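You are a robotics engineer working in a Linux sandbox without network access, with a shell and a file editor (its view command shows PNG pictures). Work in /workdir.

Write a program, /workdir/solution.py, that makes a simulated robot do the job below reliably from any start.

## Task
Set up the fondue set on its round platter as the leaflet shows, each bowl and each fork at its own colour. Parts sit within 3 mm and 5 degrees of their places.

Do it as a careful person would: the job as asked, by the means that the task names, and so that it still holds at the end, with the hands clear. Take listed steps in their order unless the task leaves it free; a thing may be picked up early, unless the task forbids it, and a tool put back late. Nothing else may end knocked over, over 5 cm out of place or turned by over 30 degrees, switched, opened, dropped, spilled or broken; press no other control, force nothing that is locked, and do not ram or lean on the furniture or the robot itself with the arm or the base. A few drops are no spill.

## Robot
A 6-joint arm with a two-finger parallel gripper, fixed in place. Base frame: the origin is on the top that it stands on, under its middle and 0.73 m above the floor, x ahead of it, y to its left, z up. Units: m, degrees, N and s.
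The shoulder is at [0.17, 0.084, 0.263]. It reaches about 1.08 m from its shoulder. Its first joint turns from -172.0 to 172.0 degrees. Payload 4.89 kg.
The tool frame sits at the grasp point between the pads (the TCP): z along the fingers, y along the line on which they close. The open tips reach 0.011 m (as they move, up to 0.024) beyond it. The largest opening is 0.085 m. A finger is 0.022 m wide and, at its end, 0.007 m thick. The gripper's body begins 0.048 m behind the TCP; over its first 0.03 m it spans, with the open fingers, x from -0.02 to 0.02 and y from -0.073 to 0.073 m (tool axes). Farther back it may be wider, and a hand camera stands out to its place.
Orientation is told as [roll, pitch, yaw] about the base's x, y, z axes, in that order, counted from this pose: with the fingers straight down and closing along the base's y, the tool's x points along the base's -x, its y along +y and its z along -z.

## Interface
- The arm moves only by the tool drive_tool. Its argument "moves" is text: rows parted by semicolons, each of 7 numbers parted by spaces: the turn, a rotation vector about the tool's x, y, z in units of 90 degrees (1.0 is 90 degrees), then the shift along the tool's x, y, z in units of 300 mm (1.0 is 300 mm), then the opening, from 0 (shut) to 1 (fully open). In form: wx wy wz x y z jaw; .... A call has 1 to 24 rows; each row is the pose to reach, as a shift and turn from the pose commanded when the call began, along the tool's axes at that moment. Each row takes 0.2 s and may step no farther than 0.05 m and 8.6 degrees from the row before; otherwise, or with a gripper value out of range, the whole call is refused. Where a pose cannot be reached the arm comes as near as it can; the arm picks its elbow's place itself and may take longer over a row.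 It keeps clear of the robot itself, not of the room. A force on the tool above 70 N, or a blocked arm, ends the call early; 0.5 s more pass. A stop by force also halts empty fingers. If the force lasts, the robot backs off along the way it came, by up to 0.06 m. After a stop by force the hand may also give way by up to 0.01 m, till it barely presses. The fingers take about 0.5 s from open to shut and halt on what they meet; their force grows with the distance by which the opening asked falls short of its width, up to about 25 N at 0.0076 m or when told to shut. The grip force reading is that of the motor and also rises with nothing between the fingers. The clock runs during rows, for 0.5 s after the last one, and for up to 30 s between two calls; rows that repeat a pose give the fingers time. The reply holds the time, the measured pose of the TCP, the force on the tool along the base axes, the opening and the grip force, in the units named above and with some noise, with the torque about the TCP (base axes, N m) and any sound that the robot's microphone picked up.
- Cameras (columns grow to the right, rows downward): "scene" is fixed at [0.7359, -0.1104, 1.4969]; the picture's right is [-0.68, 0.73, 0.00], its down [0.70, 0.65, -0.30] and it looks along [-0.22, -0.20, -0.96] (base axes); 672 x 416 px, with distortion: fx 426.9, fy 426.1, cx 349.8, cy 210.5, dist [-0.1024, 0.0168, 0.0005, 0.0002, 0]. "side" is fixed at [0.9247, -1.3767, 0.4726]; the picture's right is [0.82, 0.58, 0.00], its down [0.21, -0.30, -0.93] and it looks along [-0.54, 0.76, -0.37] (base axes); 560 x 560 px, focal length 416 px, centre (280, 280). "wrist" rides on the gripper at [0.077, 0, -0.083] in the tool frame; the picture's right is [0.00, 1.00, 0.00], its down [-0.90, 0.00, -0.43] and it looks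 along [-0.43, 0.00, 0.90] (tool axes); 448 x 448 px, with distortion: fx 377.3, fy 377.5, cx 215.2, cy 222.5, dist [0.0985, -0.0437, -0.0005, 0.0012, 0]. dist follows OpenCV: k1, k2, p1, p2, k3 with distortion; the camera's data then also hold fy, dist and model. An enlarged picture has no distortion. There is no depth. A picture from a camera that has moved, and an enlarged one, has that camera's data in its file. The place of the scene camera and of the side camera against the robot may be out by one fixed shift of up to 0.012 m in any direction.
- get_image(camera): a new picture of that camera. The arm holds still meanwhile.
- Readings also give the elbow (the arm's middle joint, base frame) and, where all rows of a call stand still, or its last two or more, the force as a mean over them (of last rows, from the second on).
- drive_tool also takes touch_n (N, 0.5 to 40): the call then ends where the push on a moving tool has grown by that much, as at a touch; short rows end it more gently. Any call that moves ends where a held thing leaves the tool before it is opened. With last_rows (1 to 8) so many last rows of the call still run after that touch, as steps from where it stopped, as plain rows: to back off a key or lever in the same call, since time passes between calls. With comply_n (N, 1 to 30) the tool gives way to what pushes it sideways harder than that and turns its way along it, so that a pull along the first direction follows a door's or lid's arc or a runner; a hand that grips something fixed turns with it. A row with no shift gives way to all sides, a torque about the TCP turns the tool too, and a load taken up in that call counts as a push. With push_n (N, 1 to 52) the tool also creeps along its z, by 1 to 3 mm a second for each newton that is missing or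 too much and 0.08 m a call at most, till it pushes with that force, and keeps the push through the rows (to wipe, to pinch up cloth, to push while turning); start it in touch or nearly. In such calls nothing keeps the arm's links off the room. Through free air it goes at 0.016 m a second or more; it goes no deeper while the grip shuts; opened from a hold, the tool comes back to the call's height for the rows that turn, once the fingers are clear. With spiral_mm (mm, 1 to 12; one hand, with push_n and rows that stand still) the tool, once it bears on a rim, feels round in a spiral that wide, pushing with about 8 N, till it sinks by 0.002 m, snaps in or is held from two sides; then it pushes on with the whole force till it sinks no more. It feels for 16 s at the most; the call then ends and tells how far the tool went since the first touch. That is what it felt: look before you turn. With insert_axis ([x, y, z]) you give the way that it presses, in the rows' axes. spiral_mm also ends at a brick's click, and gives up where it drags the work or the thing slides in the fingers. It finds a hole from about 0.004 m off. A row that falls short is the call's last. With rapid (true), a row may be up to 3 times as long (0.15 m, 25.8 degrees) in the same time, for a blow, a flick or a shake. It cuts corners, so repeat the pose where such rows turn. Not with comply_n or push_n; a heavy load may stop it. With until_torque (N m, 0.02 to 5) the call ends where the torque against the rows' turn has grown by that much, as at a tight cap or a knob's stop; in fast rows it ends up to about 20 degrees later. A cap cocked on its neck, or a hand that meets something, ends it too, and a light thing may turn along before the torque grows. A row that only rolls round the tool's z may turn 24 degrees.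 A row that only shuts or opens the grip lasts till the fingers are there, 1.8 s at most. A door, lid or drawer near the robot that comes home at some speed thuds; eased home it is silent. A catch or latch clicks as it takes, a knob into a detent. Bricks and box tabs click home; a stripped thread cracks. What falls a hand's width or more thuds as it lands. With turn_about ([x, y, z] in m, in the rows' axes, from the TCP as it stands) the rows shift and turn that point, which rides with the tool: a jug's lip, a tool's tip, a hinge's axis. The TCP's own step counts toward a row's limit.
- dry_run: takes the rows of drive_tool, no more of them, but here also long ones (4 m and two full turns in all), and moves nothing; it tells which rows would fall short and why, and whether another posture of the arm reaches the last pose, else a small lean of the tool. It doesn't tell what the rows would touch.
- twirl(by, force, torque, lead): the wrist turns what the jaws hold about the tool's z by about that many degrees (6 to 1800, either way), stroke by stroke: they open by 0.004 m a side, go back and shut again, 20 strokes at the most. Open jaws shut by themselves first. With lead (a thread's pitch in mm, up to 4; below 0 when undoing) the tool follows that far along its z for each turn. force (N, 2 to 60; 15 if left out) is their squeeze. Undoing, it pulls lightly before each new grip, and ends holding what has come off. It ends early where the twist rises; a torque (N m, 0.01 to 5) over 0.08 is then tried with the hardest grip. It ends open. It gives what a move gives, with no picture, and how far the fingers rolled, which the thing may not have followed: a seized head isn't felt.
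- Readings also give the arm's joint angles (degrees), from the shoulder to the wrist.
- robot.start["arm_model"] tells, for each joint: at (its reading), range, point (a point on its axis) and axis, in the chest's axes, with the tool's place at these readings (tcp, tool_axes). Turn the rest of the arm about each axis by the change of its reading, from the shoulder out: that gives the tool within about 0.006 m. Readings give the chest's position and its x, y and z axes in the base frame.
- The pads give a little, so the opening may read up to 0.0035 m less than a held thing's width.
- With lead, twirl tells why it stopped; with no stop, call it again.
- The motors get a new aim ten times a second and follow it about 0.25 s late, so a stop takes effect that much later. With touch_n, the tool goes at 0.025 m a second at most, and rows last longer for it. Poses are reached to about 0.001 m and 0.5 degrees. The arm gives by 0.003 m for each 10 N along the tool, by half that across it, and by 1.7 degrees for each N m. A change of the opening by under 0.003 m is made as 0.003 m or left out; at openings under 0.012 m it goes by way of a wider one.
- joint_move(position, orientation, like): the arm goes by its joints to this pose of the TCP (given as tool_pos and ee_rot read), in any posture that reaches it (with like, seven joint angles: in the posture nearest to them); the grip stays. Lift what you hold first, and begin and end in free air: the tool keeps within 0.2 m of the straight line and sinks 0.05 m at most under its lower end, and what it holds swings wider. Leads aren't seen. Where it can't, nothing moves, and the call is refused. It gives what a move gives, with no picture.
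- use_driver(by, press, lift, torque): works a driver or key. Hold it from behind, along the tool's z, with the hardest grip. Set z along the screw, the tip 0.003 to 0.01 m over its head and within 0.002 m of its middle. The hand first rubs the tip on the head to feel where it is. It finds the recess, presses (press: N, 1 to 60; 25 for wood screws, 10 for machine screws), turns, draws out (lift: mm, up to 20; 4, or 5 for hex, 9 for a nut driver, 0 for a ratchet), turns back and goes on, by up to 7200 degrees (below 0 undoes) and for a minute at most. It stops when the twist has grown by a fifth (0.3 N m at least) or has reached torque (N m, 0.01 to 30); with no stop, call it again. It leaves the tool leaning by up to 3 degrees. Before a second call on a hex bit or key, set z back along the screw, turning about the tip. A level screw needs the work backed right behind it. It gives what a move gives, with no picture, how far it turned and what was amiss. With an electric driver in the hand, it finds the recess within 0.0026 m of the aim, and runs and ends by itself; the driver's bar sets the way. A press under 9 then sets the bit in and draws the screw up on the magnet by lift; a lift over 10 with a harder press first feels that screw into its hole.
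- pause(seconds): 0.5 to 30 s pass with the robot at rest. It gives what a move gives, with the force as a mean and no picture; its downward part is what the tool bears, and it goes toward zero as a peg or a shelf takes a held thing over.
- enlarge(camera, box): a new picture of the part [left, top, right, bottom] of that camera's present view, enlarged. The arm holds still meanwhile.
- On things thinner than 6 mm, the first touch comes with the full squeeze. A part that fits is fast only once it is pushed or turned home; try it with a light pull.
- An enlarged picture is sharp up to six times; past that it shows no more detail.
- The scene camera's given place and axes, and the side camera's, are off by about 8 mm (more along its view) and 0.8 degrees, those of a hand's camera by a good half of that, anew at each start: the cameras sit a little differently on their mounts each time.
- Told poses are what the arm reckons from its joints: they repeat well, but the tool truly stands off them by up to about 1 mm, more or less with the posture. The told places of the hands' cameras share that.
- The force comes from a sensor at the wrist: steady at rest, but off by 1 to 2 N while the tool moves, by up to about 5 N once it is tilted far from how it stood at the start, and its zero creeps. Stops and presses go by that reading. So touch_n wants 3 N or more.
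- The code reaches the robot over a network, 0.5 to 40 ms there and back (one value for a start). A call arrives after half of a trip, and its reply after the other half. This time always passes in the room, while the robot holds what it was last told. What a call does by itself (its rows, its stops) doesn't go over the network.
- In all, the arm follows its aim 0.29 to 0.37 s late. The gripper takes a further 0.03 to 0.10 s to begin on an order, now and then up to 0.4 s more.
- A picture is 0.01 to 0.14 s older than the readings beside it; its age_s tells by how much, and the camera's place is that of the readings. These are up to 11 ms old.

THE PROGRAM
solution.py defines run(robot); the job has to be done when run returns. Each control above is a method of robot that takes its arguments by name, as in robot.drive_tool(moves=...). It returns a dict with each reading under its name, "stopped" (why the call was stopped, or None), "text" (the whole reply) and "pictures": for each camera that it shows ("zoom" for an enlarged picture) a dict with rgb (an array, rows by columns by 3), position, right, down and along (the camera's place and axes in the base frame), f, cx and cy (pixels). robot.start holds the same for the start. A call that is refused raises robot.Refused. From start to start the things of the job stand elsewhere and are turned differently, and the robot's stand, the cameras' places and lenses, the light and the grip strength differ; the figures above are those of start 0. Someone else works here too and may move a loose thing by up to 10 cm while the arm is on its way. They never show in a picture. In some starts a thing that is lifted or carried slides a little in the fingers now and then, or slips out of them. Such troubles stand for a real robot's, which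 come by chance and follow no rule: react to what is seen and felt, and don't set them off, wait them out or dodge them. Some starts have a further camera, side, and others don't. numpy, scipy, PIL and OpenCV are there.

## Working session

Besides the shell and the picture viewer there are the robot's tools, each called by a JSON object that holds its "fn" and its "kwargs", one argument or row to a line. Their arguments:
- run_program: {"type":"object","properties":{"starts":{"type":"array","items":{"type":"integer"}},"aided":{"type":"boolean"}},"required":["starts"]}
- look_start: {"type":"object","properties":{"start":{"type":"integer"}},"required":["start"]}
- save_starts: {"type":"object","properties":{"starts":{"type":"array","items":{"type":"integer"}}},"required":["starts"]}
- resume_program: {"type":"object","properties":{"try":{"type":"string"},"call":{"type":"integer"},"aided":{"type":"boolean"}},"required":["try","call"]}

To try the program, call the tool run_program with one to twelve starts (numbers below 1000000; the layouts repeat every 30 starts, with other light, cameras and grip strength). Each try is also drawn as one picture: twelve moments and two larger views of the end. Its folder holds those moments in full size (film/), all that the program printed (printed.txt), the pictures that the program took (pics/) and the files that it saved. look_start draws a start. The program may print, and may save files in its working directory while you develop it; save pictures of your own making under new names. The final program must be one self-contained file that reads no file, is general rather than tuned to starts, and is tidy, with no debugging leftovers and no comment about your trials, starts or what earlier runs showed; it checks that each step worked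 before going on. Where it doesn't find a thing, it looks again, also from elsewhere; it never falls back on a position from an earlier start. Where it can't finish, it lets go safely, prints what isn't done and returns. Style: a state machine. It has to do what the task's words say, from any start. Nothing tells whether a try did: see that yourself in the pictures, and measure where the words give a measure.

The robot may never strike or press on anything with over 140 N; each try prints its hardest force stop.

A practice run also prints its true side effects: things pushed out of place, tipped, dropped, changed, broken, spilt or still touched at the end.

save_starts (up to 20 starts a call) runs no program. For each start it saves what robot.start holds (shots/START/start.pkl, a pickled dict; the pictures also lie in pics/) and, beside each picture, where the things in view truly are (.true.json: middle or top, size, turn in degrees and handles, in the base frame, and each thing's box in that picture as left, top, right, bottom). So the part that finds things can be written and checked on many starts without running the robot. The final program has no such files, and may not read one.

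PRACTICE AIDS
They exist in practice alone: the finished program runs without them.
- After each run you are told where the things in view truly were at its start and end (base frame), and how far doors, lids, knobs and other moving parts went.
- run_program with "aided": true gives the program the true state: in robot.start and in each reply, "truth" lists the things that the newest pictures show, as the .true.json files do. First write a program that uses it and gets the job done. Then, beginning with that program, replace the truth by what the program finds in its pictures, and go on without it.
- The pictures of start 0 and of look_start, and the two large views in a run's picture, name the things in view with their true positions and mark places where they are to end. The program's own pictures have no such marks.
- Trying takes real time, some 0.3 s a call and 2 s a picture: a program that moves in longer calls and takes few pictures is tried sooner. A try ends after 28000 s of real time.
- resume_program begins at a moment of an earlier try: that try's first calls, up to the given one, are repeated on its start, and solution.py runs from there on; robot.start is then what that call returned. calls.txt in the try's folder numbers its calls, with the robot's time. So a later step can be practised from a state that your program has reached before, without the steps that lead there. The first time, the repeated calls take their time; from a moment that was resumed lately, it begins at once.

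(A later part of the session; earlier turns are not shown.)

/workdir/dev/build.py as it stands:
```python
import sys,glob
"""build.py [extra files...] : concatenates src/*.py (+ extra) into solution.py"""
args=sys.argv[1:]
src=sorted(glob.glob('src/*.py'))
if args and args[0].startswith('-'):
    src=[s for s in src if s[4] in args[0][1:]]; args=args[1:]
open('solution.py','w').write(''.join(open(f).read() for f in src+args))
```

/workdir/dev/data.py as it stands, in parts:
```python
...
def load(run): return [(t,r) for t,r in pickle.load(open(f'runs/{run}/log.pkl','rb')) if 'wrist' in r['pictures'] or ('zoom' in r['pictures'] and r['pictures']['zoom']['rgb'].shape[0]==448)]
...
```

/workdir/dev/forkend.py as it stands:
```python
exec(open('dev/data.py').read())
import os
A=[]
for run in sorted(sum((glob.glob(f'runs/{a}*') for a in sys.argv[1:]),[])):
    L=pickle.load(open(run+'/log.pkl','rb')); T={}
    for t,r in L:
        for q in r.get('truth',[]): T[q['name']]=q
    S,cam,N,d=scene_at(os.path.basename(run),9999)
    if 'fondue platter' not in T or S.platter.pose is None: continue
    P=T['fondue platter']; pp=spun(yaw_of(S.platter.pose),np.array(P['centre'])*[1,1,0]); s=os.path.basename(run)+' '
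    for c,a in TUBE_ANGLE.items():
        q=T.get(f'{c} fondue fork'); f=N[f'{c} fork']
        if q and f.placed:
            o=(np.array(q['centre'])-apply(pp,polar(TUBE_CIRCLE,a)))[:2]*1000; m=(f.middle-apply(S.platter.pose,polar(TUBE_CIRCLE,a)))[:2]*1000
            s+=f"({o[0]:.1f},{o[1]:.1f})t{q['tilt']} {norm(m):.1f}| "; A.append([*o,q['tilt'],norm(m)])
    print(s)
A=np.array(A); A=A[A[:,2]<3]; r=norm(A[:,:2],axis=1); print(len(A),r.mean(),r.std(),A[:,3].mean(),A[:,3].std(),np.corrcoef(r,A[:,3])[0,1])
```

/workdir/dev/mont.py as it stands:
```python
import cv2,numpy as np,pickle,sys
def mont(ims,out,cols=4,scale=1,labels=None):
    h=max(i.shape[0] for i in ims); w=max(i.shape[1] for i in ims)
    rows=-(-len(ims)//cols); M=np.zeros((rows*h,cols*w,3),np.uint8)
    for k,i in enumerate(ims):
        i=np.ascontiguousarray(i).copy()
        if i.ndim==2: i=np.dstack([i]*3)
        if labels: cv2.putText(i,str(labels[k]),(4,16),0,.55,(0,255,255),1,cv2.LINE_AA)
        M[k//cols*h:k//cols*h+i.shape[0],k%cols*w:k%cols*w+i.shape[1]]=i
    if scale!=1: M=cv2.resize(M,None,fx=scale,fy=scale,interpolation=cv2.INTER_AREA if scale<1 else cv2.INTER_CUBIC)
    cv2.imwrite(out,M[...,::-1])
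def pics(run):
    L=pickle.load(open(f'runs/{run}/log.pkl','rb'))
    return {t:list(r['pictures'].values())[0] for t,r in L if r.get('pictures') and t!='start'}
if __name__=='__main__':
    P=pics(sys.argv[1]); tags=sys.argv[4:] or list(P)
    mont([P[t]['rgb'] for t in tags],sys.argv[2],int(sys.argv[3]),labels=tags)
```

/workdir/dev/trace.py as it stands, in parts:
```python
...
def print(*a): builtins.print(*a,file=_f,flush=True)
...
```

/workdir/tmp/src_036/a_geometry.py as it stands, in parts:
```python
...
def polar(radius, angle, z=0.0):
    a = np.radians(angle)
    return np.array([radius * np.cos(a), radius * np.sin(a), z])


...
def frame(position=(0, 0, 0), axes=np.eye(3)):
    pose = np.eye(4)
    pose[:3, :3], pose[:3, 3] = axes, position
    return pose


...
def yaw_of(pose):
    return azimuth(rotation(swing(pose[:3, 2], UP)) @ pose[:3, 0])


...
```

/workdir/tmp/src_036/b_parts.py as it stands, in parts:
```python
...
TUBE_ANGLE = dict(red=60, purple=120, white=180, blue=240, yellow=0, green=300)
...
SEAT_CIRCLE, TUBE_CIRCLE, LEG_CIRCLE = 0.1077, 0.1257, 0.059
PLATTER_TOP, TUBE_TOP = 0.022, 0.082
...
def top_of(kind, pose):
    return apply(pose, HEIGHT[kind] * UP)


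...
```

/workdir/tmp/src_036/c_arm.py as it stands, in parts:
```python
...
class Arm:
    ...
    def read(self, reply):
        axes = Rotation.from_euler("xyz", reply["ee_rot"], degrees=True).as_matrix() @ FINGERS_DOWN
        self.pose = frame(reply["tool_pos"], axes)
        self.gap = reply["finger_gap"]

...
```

{"fn": "run_program", "kwargs": {
  "starts": [146,147,148,149,150,151,152,153,154,155,156,157],
  "aided": true
}}

```text
start 146: the program ran to its end; ended at 987 s after 653 calls; force stops 0; side effects: none; picture: runs/036_start146/film.png
truly, at the start (base frame, m): fondue platter middle [0.292, -0.476, 0.041], turned 88.0 degrees; spirit burner middle [0.527, -0.136, 0.015], turned 59.0 degrees; burner top middle [0.534, -0.249, 0.012], turned -64.0 degrees; iron pot stand middle [0.424, -0.721, 0.052], turned 90.0 degrees; fondue pot middle [0.183, -0.86, 0.051], turned -167.0 degrees; splash ring middle [0.454, -0.906, 0.022], turned 71.0 degrees; red sauce bowl middle [0.355, -0.111, 0.026], turned 90.0 degrees; red fondue fork middle [0.247, -0.17, 0.123], turned 90.0 degrees; yellow sauce bowl middle [0.436, -0.233, 0.026], turned -65.0 degrees; yellow fondue fork middle [0.247, -0.05, 0.123], turned 90.0 degrees; green sauce bowl middle [0.355, -0.035, 0.026], turned 90.0 degrees; green fondue fork middle [0.247, -0.25, 0.123], turned 90.0 degrees; blue sauce bowl middle [0.52, -0.014, 0.018], turned -7.0 degrees; blue fondue fork middle [0.247, -0.09, 0.123], turned 90.0 degrees; white sauce bowl middle [0.443, -0.111, 0.026], turned 90.0 degrees; white fondue fork middle [0.247, -0.13, 0.123], turned 90.0 degrees
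truly, at the end (base frame, m): fondue platter middle [0.292, -0.476, 0.041], turned 88.0 degrees; spirit burner middle [0.293, -0.477, 0.037], turned 56.0 degrees; burner top middle [0.292, -0.476, 0.057], turned -47.0 degrees; iron pot stand middle [0.292, -0.477, 0.066], turned 88.0 degrees; fondue pot middle [0.318, -0.437, 0.145], turned 57.0 degrees; splash ring middle [0.292, -0.476, 0.195], turned 29.0 degrees; red sauce bowl middle [0.185, -0.473, 0.04], turned 24.0 degrees; red fondue fork middle [0.188, -0.409, 0.137], turned 88.0 degrees; yellow sauce bowl middle [0.242, -0.381, 0.04], turned -138.0 degrees; yellow fondue fork middle [0.299, -0.35, 0.137], turned 88.0 degrees; green sauce bowl middle [0.35, -0.385, 0.04], turned 13.0 degrees; green fondue fork middle [0.406, -0.418, 0.137], turned 87.0 degrees; blue sauce bowl middle [0.399, -0.48, 0.04], turned 6.0 degrees; blue fondue fork middle [0.401, -0.543, 0.137], turned 83.0 degrees; white sauce bowl middle [0.343, -0.572, 0.04], turned 87.0 degrees; white fondue fork middle [0.286, -0.602, 0.137], turned 88.0 degrees
undone: [] setbacks 1 calls 653 t 987.0

start 147: the program ran to its end; ended at 1077 s after 684 calls; force stops 0; side effects: none; picture: runs/036_start147/film.png
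truly, at the start (base frame, m): fondue platter middle [0.296, -0.435, 0.041], turned 90.0 degrees; spirit burner middle [0.443, -0.213, 0.023], turned 90.0 degrees; burner top middle [0.355, -0.213, 0.02], turned 90.0 degrees; iron pot stand middle [0.435, -0.709, 0.052], turned 85.0 degrees; fondue pot middle [0.202, -0.774, 0.052], turned -16.0 degrees; splash ring middle [0.442, -0.869, 0.022], turned 100.0 degrees; red sauce bowl middle [0.355, -0.061, 0.026], turned 90.0 degrees; red fondue fork middle [0.247, -0.12, 0.123], turned 90.0 degrees; yellow sauce bowl middle [0.546, -0.197, 0.018], turned 150.0 degrees; yellow fondue fork middle [0.247, 0.0, 0.123], turned 90.0 degrees; green sauce bowl middle [0.355, 0.015, 0.026], turned 90.0 degrees; green fondue fork middle [0.247, -0.2, 0.123], turned 90.0 degrees; blue sauce bowl middle [0.443, 0.015, 0.026], turned 90.0 degrees; blue fondue fork middle [0.247, -0.04, 0.123], turned 90.0 degrees; white sauce bowl middle [0.527, -0.052, 0.018], turned 37.0 degrees; white fondue fork middle [0.247, -0.08, 0.123], turned 90.0 degrees
truly, at the end (base frame, m): fondue platter middle [0.296, -0.436, 0.041], turned 90.0 degrees; spirit burner middle [0.296, -0.436, 0.037], turned 74.0 degrees; burner top middle [0.295, -0.436, 0.057], turned 90.0 degrees; iron pot stand middle [0.296, -0.436, 0.066], turned 89.0 degrees; fondue pot middle [0.32, -0.394, 0.145], turned 59.0 degrees; splash ring middle [0.296, -0.436, 0.195], turned 90.0 degrees; red sauce bowl middle [0.188, -0.436, 0.04], turned 30.0 degrees; red fondue fork middle [0.185, -0.372, 0.137], turned 90.0 degrees; yellow sauce bowl middle [0.242, -0.342, 0.04], turned 135.0 degrees; yellow fondue fork middle [0.299, -0.31, 0.137], turned 91.0 degrees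; green sauce bowl middle [0.349, -0.343, 0.04], turned 15.0 degrees; green fondue fork middle [0.403, -0.373, 0.137], turned 88.0 degrees; blue sauce bowl middle [0.404, -0.437, 0.04], turned 90.0 degrees; blue fondue fork middle [0.407, -0.499, 0.137], turned 90.0 degrees; white sauce bowl middle [0.35, -0.529, 0.04], turned 37.0 degrees; white fondue fork middle [0.298, -0.562, 0.137], turned 92.0 degrees
undone: [] setbacks 0 calls 684 t 1077.4

start 148: the program ran to its end; ended at 1296 s after 782 calls; force stops 0; side effects: none; picture: runs/036_start148/film.png
truly, at the start (base frame, m): fondue platter middle [0.294, -0.481, 0.041], turned 92.0 degrees; spirit burner middle [0.443, -0.263, 0.023], turned 90.0 degrees; burner top middle [0.355, -0.263, 0.02], turned 90.0 degrees; iron pot stand middle [0.422, -0.734, 0.052], turned 92.0 degrees; fondue pot middle [0.265, -0.8, 0.051], turned 92.0 degrees; splash ring middle [0.488, -0.911, 0.022], turned -177.0 degrees; red sauce bowl middle [0.355, -0.111, 0.026], turned 90.0 degrees; red fondue fork middle [0.247, -0.17, 0.123], turned 90.0 degrees; yellow sauce bowl middle [0.443, -0.187, 0.026], turned 90.0 degrees; yellow fondue fork middle [0.247, -0.05, 0.123], turned 90.0 degrees; green sauce bowl middle [0.329, -0.021, 0.026], turned -63.0 degrees; green fondue fork middle [0.247, -0.25, 0.123], turned 90.0 degrees; blue sauce bowl middle [0.44, -0.009, 0.026], turned -177.0 degrees; blue fondue fork middle [0.247, -0.09, 0.123], turned 90.0 degrees; white sauce bowl middle [0.509, -0.091, 0.018], turned 86.0 degrees; white fondue fork middle [0.247, -0.13, 0.123], turned 90.0 degrees
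truly, at the end (base frame, m): fondue platter middle [0.294, -0.481, 0.041], turned 92.0 degrees; spirit burner middle [0.295, -0.481, 0.037], turned 123.0 degrees; burner top middle [0.294, -0.481, 0.057], turned 93.0 degrees; iron pot stand middle [0.294, -0.482, 0.066], turned 92.0 degrees; fondue pot middle [0.316, -0.44, 0.145], turned 62.0 degrees; splash ring middle [0.293, -0.482, 0.195], turned -88.0 degrees; red sauce bowl middle [0.186, -0.486, 0.04], turned 47.0 degrees; red fondue fork middle [0.179, -0.423, 0.137], turned 92.0 degrees; yellow sauce bowl middle [0.236, -0.391, 0.04], turned 18.0 degrees; yellow fondue fork middle [0.291, -0.355, 0.137], turned 90.0 degrees; green sauce bowl middle [0.343, -0.386, 0.04], turned -122.0 degrees; green fondue fork middle [0.401, -0.412, 0.137], turned 75.0 degrees; blue sauce bowl middle [0.402, -0.477, 0.04], turned 169.0 degrees; blue fondue fork middle [0.403, -0.539, 0.137], turned 92.0 degrees; white sauce bowl middle [0.351, -0.572, 0.04], turned 46.0 degrees; white fondue fork middle [0.302, -0.607, 0.137], turned 92.0 degrees
undone: [] setbacks 1 calls 782 t 1296.4

start 149: the program ran to its end; ended at 2139 s after 1213 calls; force stops 0; side effects: none; picture: runs/036_start149/film.png
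truly, at the start (base frame, m): fondue platter middle [0.288, -0.479, 0.041], turned 90.0 degrees; spirit burner middle [0.443, -0.263, 0.023], turned 90.0 degrees; burner top middle [0.355, -0.263, 0.02], turned 90.0 degrees; iron pot stand middle [0.45, -0.726, 0.052], turned 165.0 degrees; fondue pot middle [0.225, -0.862, 0.051], turned 84.0 degrees; splash ring middle [0.439, -0.933, 0.022], turned -21.0 degrees; red sauce bowl middle [0.355, -0.111, 0.026], turned 90.0 degrees; red fondue fork middle [0.247, -0.17, 0.123], turned 90.0 degrees; yellow sauce bowl middle [0.443, -0.187, 0.026], turned 90.0 degrees; yellow fondue fork middle [0.247, -0.05, 0.123], turned 90.0 degrees; green sauce bowl middle [0.366, -0.018, 0.026], turned 179.0 degrees; green fondue fork middle [0.247, -0.25, 0.123], turned 90.0 degrees; blue sauce bowl middle [0.513, -0.015, 0.018], turned 172.0 degrees; blue fondue fork middle [0.247, -0.09, 0.123], turned 90.0 degrees; white sauce bowl middle [0.533, -0.13, 0.018], turned 105.0 degrees; white fondue fork middle [0.247, -0.13, 0.123], turned 90.0 degrees
truly, at the end (base frame, m): fondue platter middle [0.288, -0.48, 0.041], turned 90.0 degrees; spirit burner middle [0.288, -0.48, 0.037], turned 121.0 degrees; burner top middle [0.287, -0.48, 0.057], turned 45.0 degrees; iron pot stand middle [0.288, -0.48, 0.066], turned -150.0 degrees; fondue pot middle [0.313, -0.439, 0.145], turned 59.0 degrees; splash ring middle [0.287, -0.48, 0.195], turned -31.0 degrees; red sauce bowl middle [0.18, -0.48, 0.04], turned 15.0 degrees; red fondue fork middle [0.182, -0.417, 0.137], turned 91.0 degrees; yellow sauce bowl middle [0.233, -0.386, 0.04], turned 15.0 degrees; yellow fondue fork middle [0.29, -0.353, 0.137], turned 90.0 degrees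; green sauce bowl middle [0.342, -0.387, 0.04], turned 164.0 degrees; green fondue fork middle [0.4, -0.417, 0.137], turned 90.0 degrees; blue sauce bowl middle [0.396, -0.48, 0.04], turned 175.0 degrees; blue fondue fork middle [0.401, -0.54, 0.137], turned 105.0 degrees; white sauce bowl middle [0.342, -0.573, 0.04], turned 106.0 degrees; white fondue fork middle [0.291, -0.606, 0.137], turned 90.0 degrees
undone: [] setbacks 2 calls 1213 t 2138.6

start 150: the program ran to its end; ended at 993 s after 619 calls; force stops 0; side effects: none; picture: runs/036_start150/film.png
truly, at the start (base frame, m): fondue platter middle [0.288, -0.479, 0.041], turned 90.0 degrees; spirit burner middle [0.443, -0.263, 0.023], turned 90.0 degrees; burner top middle [0.355, -0.263, 0.02], turned 90.0 degrees; iron pot stand middle [0.417, -0.749, 0.052], turned 99.0 degrees; fondue pot middle [0.181, -0.881, 0.049], turned -97.0 degrees; splash ring middle [0.468, -0.934, 0.022], turned -90.0 degrees; red sauce bowl middle [0.355, -0.111, 0.026], turned 90.0 degrees; red fondue fork middle [0.247, -0.17, 0.123], turned 90.0 degrees; yellow sauce bowl middle [0.518, -0.206, 0.018], turned -88.0 degrees; yellow fondue fork middle [0.247, -0.05, 0.123], turned 90.0 degrees; green sauce bowl middle [0.355, -0.035, 0.026], turned 90.0 degrees; green fondue fork middle [0.247, -0.25, 0.123], turned 90.0 degrees; blue sauce bowl middle [0.518, -0.02, 0.018], turned -174.0 degrees; blue fondue fork middle [0.247, -0.09, 0.123], turned 90.0 degrees; white sauce bowl middle [0.443, -0.111, 0.026], turned 90.0 degrees; white fondue fork middle [0.247, -0.13, 0.123], turned 90.0 degrees
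truly, at the end (base frame, m): fondue platter middle [0.288, -0.479, 0.041], turned 90.0 degrees; spirit burner middle [0.288, -0.48, 0.037], turned 90.0 degrees; burner top middle [0.288, -0.48, 0.057], turned 90.0 degrees; iron pot stand middle [0.288, -0.48, 0.066], turned 90.0 degrees; fondue pot middle [0.312, -0.439, 0.145], turned 60.0 degrees; splash ring middle [0.289, -0.48, 0.195], turned -150.0 degrees; red sauce bowl middle [0.18, -0.48, 0.04], turned 30.0 degrees; red fondue fork middle [0.181, -0.417, 0.137], turned 89.0 degrees; yellow sauce bowl middle [0.233, -0.386, 0.04], turned -117.0 degrees; yellow fondue fork middle [0.29, -0.353, 0.137], turned 90.0 degrees; green sauce bowl middle [0.342, -0.386, 0.04], turned 30.0 degrees; green fondue fork middle [0.4, -0.416, 0.137], turned 90.0 degrees; blue sauce bowl middle [0.396, -0.48, 0.04], turned -171.0 degrees; blue fondue fork middle [0.4, -0.542, 0.137], turned 90.0 degrees; white sauce bowl middle [0.342, -0.573, 0.04], turned 121.0 degrees; white fondue fork middle [0.29, -0.605, 0.137], turned 91.0 degrees
undone: [] setbacks 1 calls 619 t 993.4

start 151: the program ran to its end; ended at 828 s after 550 calls; force stops 0; side effects: none; picture: runs/036_start151/film.png
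truly, at the start (base frame, m): fondue platter middle [0.266, -0.47, 0.041], turned 90.0 degrees; spirit burner middle [0.385, -0.264, 0.023], turned 89.0 degrees; burner top middle [0.298, -0.263, 0.02], turned 89.0 degrees; iron pot stand middle [0.457, -0.727, 0.049], turned -102.0 degrees; fondue pot middle [0.111, -0.835, 0.05], turned 166.0 degrees; splash ring middle [0.369, -0.926, 0.022], turned 71.0 degrees; red sauce bowl middle [0.3, -0.111, 0.026], turned 89.0 degrees; red fondue fork middle [0.192, -0.167, 0.123], turned 89.0 degrees; yellow sauce bowl middle [0.387, -0.188, 0.026], turned 89.0 degrees; yellow fondue fork middle [0.194, -0.047, 0.123], turned 89.0 degrees; green sauce bowl middle [0.267, -0.017, 0.026], turned -152.0 degrees; green fondue fork middle [0.19, -0.247, 0.123], turned 89.0 degrees; blue sauce bowl middle [0.417, -0.02, 0.026], turned -137.0 degrees; blue fondue fork middle [0.193, -0.087, 0.123], turned 89.0 degrees; white sauce bowl middle [0.388, -0.112, 0.026], turned 89.0 degrees; white fondue fork middle [0.192, -0.127, 0.123], turned 89.0 degrees
truly, at the end (base frame, m): fondue platter middle [0.266, -0.47, 0.041], turned 90.0 degrees; spirit burner middle [0.267, -0.47, 0.037], turned 90.0 degrees; burner top middle [0.267, -0.47, 0.057], turned 91.0 degrees; iron pot stand middle [0.267, -0.47, 0.066], turned -150.0 degrees; fondue pot middle [0.29, -0.428, 0.145], turned 61.0 degrees; splash ring middle [0.267, -0.469, 0.195], turned 91.0 degrees; red sauce bowl middle [0.159, -0.471, 0.04], turned 32.0 degrees; red fondue fork middle [0.154, -0.407, 0.137], turned 89.0 degrees; yellow sauce bowl middle [0.212, -0.377, 0.04], turned 29.0 degrees; yellow fondue fork middle [0.268, -0.344, 0.137], turned 91.0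 degrees; green sauce bowl middle [0.32, -0.376, 0.04], turned 163.0 degrees; green fondue fork middle [0.377, -0.406, 0.137], turned 90.0 degrees; blue sauce bowl middle [0.374, -0.469, 0.04], turned -138.0 degrees; blue fondue fork middle [0.379, -0.532, 0.137], turned 92.0 degrees; white sauce bowl middle [0.321, -0.563, 0.04], turned 119.0 degrees; white fondue fork middle [0.27, -0.595, 0.137], turned 89.0 degrees
undone: [] setbacks 1 calls 550 t 828.4

start 152: the program ran to its end; ended at 970 s after 606 calls; force stops 0; side effects: none; picture: runs/036_start152/film.png
truly, at the start (base frame, m): fondue platter middle [0.254, -0.482, 0.041], turned 86.0 degrees; spirit burner middle [0.394, -0.196, 0.023], turned 170.0 degrees; burner top middle [0.307, -0.264, 0.02], turned 90.0 degrees; iron pot stand middle [0.365, -0.739, 0.052], turned 92.0 degrees; fondue pot middle [0.135, -0.859, 0.05], turned 118.0 degrees; splash ring middle [0.384, -0.917, 0.022], turned 160.0 degrees; red sauce bowl middle [0.307, -0.112, 0.026], turned 90.0 degrees; red fondue fork middle [0.2, -0.17, 0.123], turned 90.0 degrees; yellow sauce bowl middle [0.497, -0.21, 0.018], turned 55.0 degrees; yellow fondue fork middle [0.199, -0.05, 0.123], turned 90.0 degrees; green sauce bowl middle [0.265, -0.013, 0.026], turned 139.0 degrees; green fondue fork middle [0.2, -0.25, 0.123], turned 90.0 degrees; blue sauce bowl middle [0.384, -0.041, 0.026], turned 89.0 degrees; blue fondue fork middle [0.199, -0.09, 0.123], turned 90.0 degrees; white sauce bowl middle [0.395, -0.112, 0.026], turned 90.0 degrees; white fondue fork middle [0.2, -0.13, 0.123], turned 90.0 degrees
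truly, at the end (base frame, m): fondue platter middle [0.254, -0.482, 0.041], turned 86.0 degrees; spirit burner middle [0.255, -0.482, 0.037], turned -178.0 degrees; burner top middle [0.255, -0.483, 0.057], turned 87.0 degrees; iron pot stand middle [0.254, -0.482, 0.066], turned 86.0 degrees; fondue pot middle [0.28, -0.443, 0.145], turned 57.0 degrees; splash ring middle [0.254, -0.482, 0.195], turned 147.0 degrees; red sauce bowl middle [0.147, -0.476, 0.04], turned 41.0 degrees; red fondue fork middle [0.152, -0.413, 0.137], turned 87.0 degrees; yellow sauce bowl middle [0.207, -0.386, 0.04], turned 22.0 degrees; yellow fondue fork middle [0.26, -0.356, 0.137], turned 87.0 degrees; green sauce bowl middle [0.314, -0.393, 0.04], turned 105.0 degrees; green fondue fork middle [0.37, -0.426, 0.137], turned 87.0 degrees; blue sauce bowl middle [0.363, -0.489, 0.04], turned 73.0 degrees; blue fondue fork middle [0.361, -0.552, 0.137], turned 86.0 degrees; white sauce bowl middle [0.303, -0.579, 0.04], turned 132.0 degrees; white fondue fork middle [0.249, -0.608, 0.137], turned 87.0 degrees
undone: [] setbacks 0 calls 606 t 970.1

start 153: the program ran to its end; ended at 1839 s after 1079 calls; force stops 0; side effects: none; picture: runs/036_start153/film.png
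truly, at the start (base frame, m): fondue platter middle [0.32, -0.47, 0.041], turned 91.0 degrees; spirit burner middle [0.429, -0.262, 0.023], turned 89.0 degrees; burner top middle [0.341, -0.26, 0.02], turned 89.0 degrees; iron pot stand middle [0.462, -0.771, 0.05], turned -6.0 degrees; fondue pot middle [0.187, -0.886, 0.051], turned -174.0 degrees; splash ring middle [0.413, -0.916, 0.022], turned 86.0 degrees; red sauce bowl middle [0.343, -0.108, 0.026], turned 89.0 degrees; red fondue fork middle [0.235, -0.165, 0.123], turned 89.0 degrees; yellow sauce bowl middle [0.43, -0.186, 0.026], turned 89.0 degrees; yellow fondue fork middle [0.237, -0.045, 0.123], turned 89.0 degrees; green sauce bowl middle [0.344, -0.032, 0.026], turned 89.0 degrees; green fondue fork middle [0.234, -0.245, 0.123], turned 89.0 degrees; blue sauce bowl middle [0.516, -0.063, 0.018], turned 108.0 degrees; blue fondue fork middle [0.236, -0.085, 0.123], turned 89.0 degrees; white sauce bowl middle [0.517, -0.152, 0.018], turned 95.0 degrees; white fondue fork middle [0.236, -0.125, 0.123], turned 89.0 degrees
truly, at the end (base frame, m): fondue platter middle [0.32, -0.469, 0.041], turned 91.0 degrees; spirit burner middle [0.32, -0.47, 0.037], turned 120.0 degrees; burner top middle [0.32, -0.47, 0.057], turned 91.0 degrees; iron pot stand middle [0.32, -0.469, 0.066], turned -29.0 degrees; fondue pot middle [0.342, -0.429, 0.145], turned 61.0 degrees; splash ring middle [0.319, -0.471, 0.195], turned 89.0 degrees; red sauce bowl middle [0.213, -0.471, 0.04], turned 29.0 degrees; red fondue fork middle [0.211, -0.408, 0.137], turned 96.0 degrees; yellow sauce bowl middle [0.265, -0.377, 0.04], turned 15.0 degrees; yellow fondue fork middle [0.322, -0.343, 0.137], turned 90.0 degrees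; green sauce bowl middle [0.372, -0.375, 0.04], turned 15.0 degrees; green fondue fork middle [0.425, -0.405, 0.137], turned 87.0 degrees; blue sauce bowl middle [0.427, -0.467, 0.04], turned 109.0 degrees; blue fondue fork middle [0.434, -0.531, 0.137], turned 98.0 degrees; white sauce bowl middle [0.375, -0.563, 0.04], turned 126.0 degrees; white fondue fork middle [0.323, -0.596, 0.137], turned 92.0 degrees
undone: [] setbacks 1 calls 1079 t 1838.7

start 154: the program ran to its end; ended at 951 s after 596 calls; force stops 0; side effects: none; picture: runs/036_start154/film.png
truly, at the start (base frame, m): fondue platter middle [0.3, -0.476, 0.041], turned 88.0 degrees; spirit burner middle [0.445, -0.264, 0.023], turned 90.0 degrees; burner top middle [0.357, -0.264, 0.02], turned 90.0 degrees; iron pot stand middle [0.495, -0.718, 0.047], turned 178.0 degrees; fondue pot middle [0.19, -0.797, 0.051], turned 179.0 degrees; splash ring middle [0.462, -0.917, 0.022], turned 105.0 degrees; red sauce bowl middle [0.357, -0.112, 0.026], turned 90.0 degrees; red fondue fork middle [0.25, -0.17, 0.123], turned 90.0 degrees; yellow sauce bowl middle [0.445, -0.188, 0.026], turned 90.0 degrees; yellow fondue fork middle [0.25, -0.05, 0.123], turned 90.0 degrees; green sauce bowl middle [0.323, -0.022, 0.026], turned 132.0 degrees; green fondue fork middle [0.25, -0.25, 0.123], turned 90.0 degrees; blue sauce bowl middle [0.445, -0.036, 0.026], turned 90.0 degrees; blue fondue fork middle [0.25, -0.09, 0.123], turned 90.0 degrees; white sauce bowl middle [0.445, -0.112, 0.026], turned 90.0 degrees; white fondue fork middle [0.25, -0.13, 0.123], turned 90.0 degrees
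truly, at the end (base frame, m): fondue platter middle [0.3, -0.476, 0.041], turned 88.0 degrees; spirit burner middle [0.3, -0.476, 0.037], turned 118.0 degrees; burner top middle [0.301, -0.476, 0.057], turned 133.0 degrees; iron pot stand middle [0.3, -0.476, 0.066], turned -151.0 degrees; fondue pot middle [0.325, -0.435, 0.145], turned 58.0 degrees; splash ring middle [0.299, -0.475, 0.195], turned 88.0 degrees; red sauce bowl middle [0.192, -0.472, 0.04], turned 28.0 degrees; red fondue fork middle [0.194, -0.409, 0.137], turned 88.0 degrees; yellow sauce bowl middle [0.249, -0.381, 0.04], turned 14.0 degrees; yellow fondue fork middle [0.302, -0.35, 0.137], turned 81.0 degrees; green sauce bowl middle [0.357, -0.385, 0.04], turned 115.0 degrees; green fondue fork middle [0.413, -0.415, 0.137], turned 88.0 degrees; blue sauce bowl middle [0.408, -0.478, 0.04], turned 88.0 degrees; blue fondue fork middle [0.41, -0.542, 0.137], turned 89.0 degrees; white sauce bowl middle [0.352, -0.57, 0.04], turned 73.0 degrees; white fondue fork middle [0.299, -0.602, 0.137], turned 89.0 degrees
undone: [] setbacks 1 calls 596 t 951.4

start 155: the program ran to its end; ended at 1035 s after 641 calls; force stops 0; side effects: none; picture: runs/036_start155/film.png
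truly, at the start (base frame, m): fondue platter middle [0.301, -0.483, 0.041], turned 86.0 degrees; spirit burner middle [0.531, -0.201, 0.015], turned 21.0 degrees; burner top middle [0.355, -0.263, 0.02], turned 90.0 degrees; iron pot stand middle [0.502, -0.759, 0.047], turned 40.0 degrees; fondue pot middle [0.167, -0.821, 0.051], turned 173.0 degrees; splash ring middle [0.432, -0.934, 0.022], turned 5.0 degrees; red sauce bowl middle [0.333, -0.109, 0.026], turned 179.0 degrees; red fondue fork middle [0.247, -0.17, 0.123], turned 90.0 degrees; yellow sauce bowl middle [0.443, -0.187, 0.026], turned 90.0 degrees; yellow fondue fork middle [0.246, -0.05, 0.123], turned 90.0 degrees; green sauce bowl middle [0.355, -0.035, 0.026], turned 90.0 degrees; green fondue fork middle [0.247, -0.25, 0.123], turned 90.0 degrees; blue sauce bowl middle [0.462, -0.019, 0.026], turned 73.0 degrees; blue fondue fork middle [0.247, -0.09, 0.123], turned 90.0 degrees; white sauce bowl middle [0.463, -0.109, 0.026], turned -82.0 degrees; white fondue fork middle [0.247, -0.13, 0.123], turned 90.0 degrees
truly, at the end (base frame, m): fondue platter middle [0.301, -0.483, 0.041], turned 86.0 degrees; spirit burner middle [0.301, -0.483, 0.037], turned 21.0 degrees; burner top middle [0.301, -0.484, 0.057], turned 86.0 degrees; iron pot stand middle [0.302, -0.483, 0.066], turned 86.0 degrees; fondue pot middle [0.328, -0.443, 0.145], turned 57.0 degrees; splash ring middle [0.301, -0.483, 0.195], turned 26.0 degrees; red sauce bowl middle [0.194, -0.477, 0.04], turned 82.0 degrees; red fondue fork middle [0.198, -0.414, 0.137], turned 87.0 degrees; yellow sauce bowl middle [0.252, -0.387, 0.04], turned 12.0 degrees; yellow fondue fork middle [0.311, -0.358, 0.137], turned 87.0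 degrees; green sauce bowl middle [0.361, -0.394, 0.04], turned 11.0 degrees; green fondue fork middle [0.416, -0.427, 0.137], turned 87.0 degrees; blue sauce bowl middle [0.409, -0.49, 0.04], turned 70.0 degrees; blue fondue fork middle [0.408, -0.553, 0.137], turned 86.0 degrees; white sauce bowl middle [0.35, -0.58, 0.04], turned -26.0 degrees; white fondue fork middle [0.291, -0.609, 0.137], turned 87.0 degrees
undone: ['purple bowl'] setbacks 40 calls 641 t 1034.6

start 156: the program ran to its end; ended at 953 s after 611 calls; force stops 0; side effects: none; picture: runs/036_start156/film.png
truly, at the start (base frame, m): fondue platter middle [0.249, -0.467, 0.041], turned 90.0 degrees; spirit burner middle [0.395, -0.264, 0.023], turned 90.0 degrees; burner top middle [0.307, -0.264, 0.02], turned 90.0 degrees; iron pot stand middle [0.382, -0.732, 0.052], turned 90.0 degrees; fondue pot middle [0.157, -0.851, 0.05], turned 113.0 degrees; splash ring middle [0.436, -0.886, 0.022], turned 178.0 degrees; red sauce bowl middle [0.307, -0.112, 0.026], turned 90.0 degrees; red fondue fork middle [0.2, -0.17, 0.123], turned 90.0 degrees; yellow sauce bowl middle [0.455, -0.175, 0.022], turned -121.0 degrees; yellow fondue fork middle [0.2, -0.05, 0.123], turned 90.0 degrees; green sauce bowl middle [0.262, -0.018, 0.026], turned 91.0 degrees; green fondue fork middle [0.2, -0.25, 0.123], turned 90.0 degrees; blue sauce bowl middle [0.389, -0.065, 0.026], turned -16.0 degrees; blue fondue fork middle [0.2, -0.09, 0.123], turned 90.0 degrees; white sauce bowl middle [0.477, -0.082, 0.018], turned -19.0 degrees; white fondue fork middle [0.2, -0.13, 0.123], turned 90.0 degrees
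truly, at the end (base frame, m): fondue platter middle [0.249, -0.467, 0.041], turned 90.0 degrees; spirit burner middle [0.25, -0.467, 0.037], turned 90.0 degrees; burner top middle [0.25, -0.467, 0.057], turned 90.0 degrees; iron pot stand middle [0.249, -0.467, 0.066], turned 90.0 degrees; fondue pot middle [0.273, -0.425, 0.145], turned 61.0 degrees; splash ring middle [0.249, -0.467, 0.195], turned 150.0 degrees; red sauce bowl middle [0.141, -0.468, 0.04], turned 45.0 degrees; red fondue fork middle [0.142, -0.405, 0.137], turned 90.0 degrees; yellow sauce bowl middle [0.194, -0.374, 0.04], turned -151.0 degrees; yellow fondue fork middle [0.25, -0.341, 0.137], turned 91.0 degrees; green sauce bowl middle [0.302, -0.373, 0.04], turned 61.0 degrees; green fondue fork middle [0.355, -0.403, 0.137], turned 90.0 degrees; blue sauce bowl middle [0.357, -0.466, 0.04], turned 15.0 degrees; blue fondue fork middle [0.36, -0.529, 0.137], turned 90.0 degrees; white sauce bowl middle [0.304, -0.561, 0.04], turned -4.0 degrees; white fondue fork middle [0.252, -0.593, 0.137], turned 91.0 degrees
undone: [] setbacks 0 calls 611 t 952.7

start 157: the program ran to its end; ended at 800 s after 528 calls; force stops 0; side effects: none; picture: runs/036_start157/film.png
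truly, at the start (base frame, m): fondue platter middle [0.268, -0.474, 0.041], turned 87.0 degrees; spirit burner middle [0.475, -0.131, 0.015], turned -75.0 degrees; burner top middle [0.307, -0.264, 0.02], turned 90.0 degrees; iron pot stand middle [0.372, -0.751, 0.052], turned 91.0 degrees; fondue pot middle [0.214, -0.813, 0.05], turned 91.0 degrees; splash ring middle [0.374, -0.912, 0.022], turned 91.0 degrees; red sauce bowl middle [0.307, -0.112, 0.026], turned 90.0 degrees; red fondue fork middle [0.2, -0.17, 0.123], turned 90.0 degrees; yellow sauce bowl middle [0.395, -0.188, 0.026], turned 90.0 degrees; yellow fondue fork middle [0.2, -0.05, 0.123], turned 90.0 degrees; green sauce bowl middle [0.278, -0.022, 0.026], turned 74.0 degrees; green fondue fork middle [0.2, -0.25, 0.123], turned 90.0 degrees; blue sauce bowl middle [0.395, -0.036, 0.026], turned 90.0 degrees; blue fondue fork middle [0.2, -0.09, 0.123], turned 90.0 degrees; white sauce bowl middle [0.395, -0.112, 0.026], turned 90.0 degrees; white fondue fork middle [0.2, -0.13, 0.123], turned 90.0 degrees
truly, at the end (base frame, m): fondue platter middle [0.268, -0.474, 0.041], turned 87.0 degrees; spirit burner middle [0.269, -0.474, 0.037], turned -78.0 degrees; burner top middle [0.269, -0.474, 0.057], turned 88.0 degrees; iron pot stand middle [0.269, -0.475, 0.066], turned 87.0 degrees; fondue pot middle [0.295, -0.434, 0.145], turned 58.0 degrees; splash ring middle [0.268, -0.475, 0.195], turned 87.0 degrees; red sauce bowl middle [0.161, -0.469, 0.04], turned 13.0 degrees; red fondue fork middle [0.16, -0.406, 0.137], turned 87.0 degrees; yellow sauce bowl middle [0.219, -0.379, 0.04], turned 12.0 degrees; yellow fondue fork middle [0.275, -0.348, 0.137], turned 87.0 degrees; green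 sauce bowl middle [0.326, -0.383, 0.04], turned 56.0 degrees; green fondue fork middle [0.381, -0.416, 0.137], turned 88.0 degrees; blue sauce bowl middle [0.376, -0.479, 0.04], turned 88.0 degrees; blue fondue fork middle [0.377, -0.542, 0.137], turned 87.0 degrees; white sauce bowl middle [0.318, -0.57, 0.04], turned 27.0 degrees; white fondue fork middle [0.265, -0.6, 0.137], turned 88.0 degrees
undone: [] setbacks 0 calls 528 t 800.1
```

```bash
cd /workdir && python3 dev/build.py
for d in runs/036_*; do echo "$(basename $d) straighten: $(grep ' STRAIGHTEN ' $d/trace.txt | awk '{for(i=1;i<=NF;i++) if($i=="fork"){print $(i-1);break}}' | uniq -c | awk '{printf "%s:%s ",$2,$1}') | $(grep -E '^[A-Z_]+:|^Giving' $d/trace.txt | cut -c1-60 | uniq -c | tr -s ' ' | tr '\n' ';')"; done; python3 dev/forkend.py 036 | tail -13; tail -22 runs/036_start155/trace.txt | cut -c1-170
```

```text
036_start146 straighten: green:2  |  1 GRASP: the fingers met something on their way to the blue bo;
036_start147 straighten: purple:1 white:2 yellow:2 green:2  | 
036_start148 straighten: yellow:2 green:11  |  1 GRASP: the fingers met something on their way to the white b;
036_start149 straighten: white:12 purple:4 red:12 blue:12  |  1 APPROACH: the blue bowl is not where it was seen; 1 LIFT: stopped in row 5: the held thing left the tool; the co;
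036_start150 straighten: green:1 blue:3  |  1 GRASP: the blue bowl is not where it was seen;
036_start151 straighten: blue:1  |  1 CARRY: stopped in row 6: the held thing left the tool; the c;
036_start152 straighten: purple:1 green:3 white:1  | 
036_start153 straighten: green:5 yellow:1 red:2 blue:24  |  1 LOWER: the stand does not go down into its place;
036_start154 straighten: yellow:3 blue:2  |  1 CARRY: stopped in row 6: the held thing left the tool; the c;
036_start155 straighten: green:1  |  1 CARRY: stopped in row 4: the held thing left the tool; the c; 6 CHOOSE: there is no room to take hold of the purple bowl or ; 1 Giving up: the bowl could not be set in its place;
036_start156 straighten: yellow:2 red:3  | 
036_start157 straighten:  | 
036_start146 (2.3,-0.0)t1 2.6| (-1.1,-0.4)t0 1.5| (2.7,0.0)t1 2.5| (2.1,0.4)t1 2.3| (2.8,-0.6)t1 1.7| 
036_start147 (-2.2,1.0)t0 1.2| (2.2,-0.3)t1 2.2| (2.2,0.0)t1 2.3| (2.8,0.3)t1 2.8| (-2.0,0.3)t1 2.6| 
036_start148 (-3.5,-0.1)t1 2.1| (2.5,-0.4)t0 2.4| (-2.5,0.1)t1 3.7| (2.5,0.4)t1 2.7| (1.0,1.5)t1 1.4| 
036_start149 (3.4,1.1)t1 3.2| (1.9,-0.3)t1 3.0| (3.6,1.9)t2 4.6| (3.1,1.3)t1 2.7| (3.7,-0.8)t1 4.5| 
036_start150 (2.2,-0.3)t0 2.7| (1.3,-0.3)t1 2.2| (2.8,-0.7)t1 2.4| (2.7,0.3)t0 2.4| (3.5,-0.4)t1 2.1| 
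036_start151 (-2.5,1.2)t1 2.1| (2.8,0.7)t1 2.5| (3.5,-0.2)t1 2.0| (3.2,0.3)t1 2.3| (2.8,0.1)t0 1.0| 
036_start152 (2.8,-0.4)t1 2.7| (2.7,-0.5)t1 2.7| (2.2,-0.6)t0 1.2| (-1.7,0.5)t1 2.4| (3.5,-0.1)t0 3.6| 
036_start153 (0.7,-0.4)t0 1.7| (1.3,-1.3)t0 1.4| (4.3,-0.6)t1 3.7| (3.7,0.3)t1 3.3| (-3.0,-0.3)t1 4.2| 
036_start154 (1.0,1.1)t1 1.4| (2.6,-0.4)t1 2.6| (3.0,-0.1)t1 2.4| (-1.6,0.4)t0 1.7| (2.4,1.3)t0 1.5| 
036_start155 (1.7,-0.5)t0 2.7| (-2.2,-0.5)t0 1.5| (2.3,-0.5)t0 1.9| (2.2,-0.5)t0 2.2| (2.4,0.1)t1 2.7| 
036_start156 (2.4,0.2)t1 2.4| (1.8,-0.3)t1 2.3| (1.6,-0.2)t0 1.3| (2.2,0.3)t0 1.3| (-2.3,0.1)t1 2.8| 
036_start157 (-1.9,0.6)t0 2.2| (2.3,-0.4)t0 2.2| (2.9,-0.6)t1 2.2| (1.7,0.4)t0 0.6| (1.6,-0.2)t0 2.7| 
60 2.5083764760434737 0.7231339416891583 2.354615034675711 0.794898256913236 0.5601229146418741
 600 SURVEY    cpu 2.9 doubt: 
 604 SURVEY    cpu 0.0 doubt: 
CHOOSE: there is no room to take hold of the purple bowl or what is in its way
 604 CHOOSE    cpu 0.1 purple bowl [ 241.4 -573.    20.8] t0.0 gap 70.0 
 604 RECOVER   cpu 0.0 purple bowl [ 241.4 -573.    20.8] t0.0 gap 70.0 
 608 SURVEY    cpu 3.0 doubt: 
 612 SURVEY    cpu 0.0 doubt: 
CHOOSE: there is no room to take hold of the purple bowl or what is in its way
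 612 CHOOSE    cpu 0.1 purple bowl [ 241.2 -573.1   20.7] t0.0 gap 70.0 
 612 RECOVER   cpu 0.0 purple bowl [ 241.2 -573.1   20.7] t0.0 gap 70.0 
 616 SURVEY    cpu 3.2 doubt: 
 620 SURVEY    cpu 0.0 doubt: 
CHOOSE: there is no room to take hold of the purple bowl or what is in its way
 620 CHOOSE    cpu 0.1 purple bowl [ 241.4 -573.4   20.5] t0.0 gap 70.0 
 620 RECOVER   cpu 0.0 purple bowl [ 241.4 -573.4   20.5] t0.0 gap 70.0 
 624 SURVEY    cpu 3.3 doubt: 
 628 SURVEY    cpu 0.0 doubt: 
Giving up: the bowl could not be set in its place
 628 CHOOSE    cpu 0.0 
 628 RETURN_RACK cpu 0.2 rack [ 246. -148.    0.] yaw 0.1 pulled -0.003
Not done: the purple bowl is not in its place
 639 FINISH    cpu 0.0 
```

```bash
cd /workdir && grep -n "purple bowl\|SURVEY" runs/036_start155/trace.txt | cut -c1-150 | sed -n '1,60p' | tail -32 | head -20; cat > tmp/ser.py <<'E'
exec(open('dev/data.py').read())
import os
for name in sys.argv[1:]:
    states=pickle.load(open(f'runs/{name}/states.pkl','rb')); last=None
    for a,b in zip(states,states[1:]):
        if a[1]!='CHECK': continue
        d0,d=pickle.loads(a[2]),pickle.loads(b[2])
        if not d['part'].endswith('fork'): continue
        f0=[t for t in d0['things'] if t['name']==d['part']][0]; f=[t for t in d['things'] if t['name']==d['part']][0]
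        P0,P=d0['things'][0]['pose'],d['things'][0]['pose']; g=P@frame(polar(TUBE_CIRCLE,TUBE_ANGLE[f['colour']],PLATTER_TOP))
        c=f0['pose'][:3,:3].T@(top_of('fork',f['pose'])-top_of('fork',g))*1e3
        if last!=d['part']: print('\n',name[-3:],d['part'],'yaw %.0f'%(yaw_of(f0['pose'])),end=': ')
        last=d['part']; print('%.1f/%.1f'%(c[1],c[0]),end=' ')
E
python3 tmp/ser.py 036_start148 036_start149 036_start153; echo; grep "blue fork" runs/036_start153/trace.txt | grep -E "RELEASE|STRAIGHTEN" | sed -n 2,17p | cut -c1-130
```

```text
183:CHOOSE: there is no room to take hold of the purple bowl or what is in its way
184: 576 CHOOSE    cpu 0.1 purple bowl [ 244.8 -578.9   21.9] t11.3 gap 52.2 
185: 576 RECOVER   cpu 0.0 purple bowl [ 244.8 -578.9   21.9] t11.3 gap 70.0 
186: 580 SURVEY    cpu 0.2 doubt: purple bowl
187: 584 SURVEY    cpu 0.3 doubt: 
188: 588 SURVEY    cpu 0.0 doubt: 
189:CHOOSE: there is no room to take hold of the purple bowl or what is in its way
190: 588 CHOOSE    cpu 0.1 purple bowl [ 241.3 -573.1   21.2] t0.0 gap 70.0 
191: 588 RECOVER   cpu 0.0 purple bowl [ 241.3 -573.1   21.2] t0.0 gap 70.0 
192: 592 SURVEY    cpu 2.1 doubt: 
193: 596 SURVEY    cpu 0.0 doubt: 
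194:CHOOSE: there is no room to take hold of the purple bowl or what is in its way
195: 596 CHOOSE    cpu 0.1 purple bowl [ 241.1 -573.    20.9] t0.0 gap 70.0 
196: 596 RECOVER   cpu 0.0 purple bowl [ 241.1 -573.    20.9] t0.0 gap 70.0 
197: 600 SURVEY    cpu 2.9 doubt: 
198: 604 SURVEY    cpu 0.0 doubt: 
199:CHOOSE: there is no room to take hold of the purple bowl or what is in its way
200: 604 CHOOSE    cpu 0.1 purple bowl [ 241.4 -573.    20.8] t0.0 gap 70.0 
201: 604 RECOVER   cpu 0.0 purple bowl [ 241.4 -573.    20.8] t0.0 gap 70.0 
202: 608 SURVEY    cpu 3.0 doubt: 

 148 blue fork yaw 92: 2.9/0.1 
 148 yellow fork yaw -88: 4.3/0.6 -16.0/0.3 4.2/-0.1 
 148 red fork yaw -88: 0.1/0.5 
 148 white fork yaw -87: 3.4/-0.2 
 148 green fork yaw -87: -15.8/0.4 4.4/-0.4 3.5/-2.8 -15.6/0.1 5.5/-2.9 8.2/4.4 14.0/3.1 14.0/3.4 10.7/-5.1 15.4/1.8 8.1/5.0 2.0/-3.4 
 148 purple fork yaw -87: 3.5/0.2 
 148 red fork yaw 93: 3.7/-0.1 
 149 white fork yaw 90: -17.5/-0.2 7.7/1.0 8.3/0.5 8.2/1.0 7.7/1.2 5.4/2.7 13.7/1.3 6.3/3.6 5.2/2.8 15.0/0.9 12.5/2.8 13.4/1.6 14.1/1.2 3.6/-1.2 
 149 purple fork yaw -90: 17.2/0.4 -16.3/0.4 10.4/0.1 4.3/1.0 3.9/0.9 
 149 red fork yaw -90: 4.4/-0.5 8.5/2.7 17.3/-0.0 4.6/-1.5 10.3/-0.2 17.1/0.0 -16.5/-0.1 10.1/-2.8 9.5/2.1 9.3/2.1 -16.5/0.1 14.3/-1.6 14.0/-2.0 
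 149 green fork yaw -89: 3.9/0.1 
 149 red fork yaw -90: 3.3/-0.3 
 149 blue fork yaw -89: -15.2/0.1 4.6/0.7 -15.1/0.4 8.5/-1.9 9.3/-1.1 16.5/-0.8 9.9/4.7 10.8/0.8 10.5/6.8 7.1/-5.5 14.0/-3.3 16.3/-0.5 7.5/-4.9 
 149 yellow fork yaw -90: 4.0/-0.2 
 153 green fork yaw 91: -16.7/-0.1 17.0/-0.2 -16.7/-0.5 4.5/0.9 16.8/-0.3 2.6/2.2 
 153 yellow fork yaw -89: 10.6/-1.4 4.2/-0.2 
 153 red fork yaw -89: 8.7/1.6 16.8/0.7 1.4/-0.4 
 153 purple fork yaw -89: 3.4/0.1 
 153 white fork yaw -89: 2.6/0.4 
 153 blue fork yaw -89: -17.0/0.6 16.0/1.1 4.4/-0.1 11.2/1.3 5.3/-0.5 8.3/1.2 9.9/3.6 -16.6/-0.0 14.1/2.1 10.8/4.8 9.2/2.0 8.7/2.5 14.5/2.3 10.8/-4.2 10.3/0.5 13.8/1.9 9.4/0.4 4.9/-0.6 10.8/0.2 8.0/-1.5 4.8/0.1 4.9/0.3 8.6/1.5 9.5/-2.0 9.0/0.2 6.6/-0.2 
 668 STRAIGHTEN cpu 0.1 blue fork [ 431.1 -529.3   21.9] t4.5 gap 12.3 [vs truth [-10.8   1.6  -0.4] y0.0 t1]
 675 RELEASE   cpu 0.0 blue fork [ 430.2 -528.6   22.1] t0.0 gap 25.3 [vs truth [-6.8  2.4  0.1] y0.0 t4]
 683 STRAIGHTEN cpu 0.1 blue fork [ 427.6 -528.2   22. ] t4.6 gap 12.3 [vs truth [ 4.9  2.2 -0.4] y0.0 t1]
 690 RELEASE   cpu 0.0 blue fork [ 430.2 -528.6   22. ] t0.0 gap 25.3 [vs truth [-2.8  2.4  0. ] y0.0 t1]
 698 STRAIGHTEN cpu 0.1 blue fork [ 430.1 -529.1   21.7] t1.1 gap 12.3 [vs truth [ 0.3  2.1 -0.3] y0.0 t1]
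 705 RELEASE   cpu 0.0 blue fork [ 430.  -528.8   22. ] t0.0 gap 25.3 [vs truth [-5.   2.2  0. ] y0.0 t3]
 713 STRAIGHTEN cpu 0.1 blue fork [ 429.2 -528.4   22. ] t3.0 gap 12.3 [vs truth [ 3.2  1.8 -0.2] y0.0 t1]
 720 RELEASE   cpu 0.0 blue fork [ 430.  -528.7   22.1] t0.0 gap 24.9 [vs truth [-3.   2.3  0.1] y0.0 t1]
 728 STRAIGHTEN cpu 0.1 blue fork [ 429.8 -529.2   21.9] t1.4 gap 12.3 [vs truth [-0.4  2.4 -0.1] y0.0 t1]
 735 RELEASE   cpu 0.0 blue fork [ 430.  -528.6   22.1] t0.0 gap 24.9 [vs truth [-4.   2.4  0.1] y0.0 t2]
 743 STRAIGHTEN cpu 0.1 blue fork [ 429.4 -528.9   21.8] t2.2 gap 12.3 [vs truth [ 1.8  1.6 -0.3] y0.0 t1]
 750 RELEASE   cpu 0.0 blue fork [ 429.8 -528.8   22. ] t0.0 gap 24.9 [vs truth [-5.2  3.2  0. ] y0.0 t3]
 758 STRAIGHTEN cpu 0.1 blue fork [ 429.4 -527.8   22. ] t2.9 gap 12.3 [vs truth [ 2.7  1.  -0.2] y0.0 t1]
 765 RELEASE   cpu 0.0 blue fork [ 430.  -528.6   22.1] t0.0 gap 24.9 [vs truth [7.  2.4 0.1] y0.0 t5]
 773 STRAIGHTEN cpu 0.1 blue fork [ 431.3 -529.1   21.7] t4.5 gap 12.3 [vs truth [-10.6   2.1  -0.6] y0.0 t1]
 780 RELEASE   cpu 0.0 blue fork [ 430.1 -528.6   22. ] t0.0 gap 24.9 [vs truth [-5.9  3.4  0. ] y0.0 t4]
```

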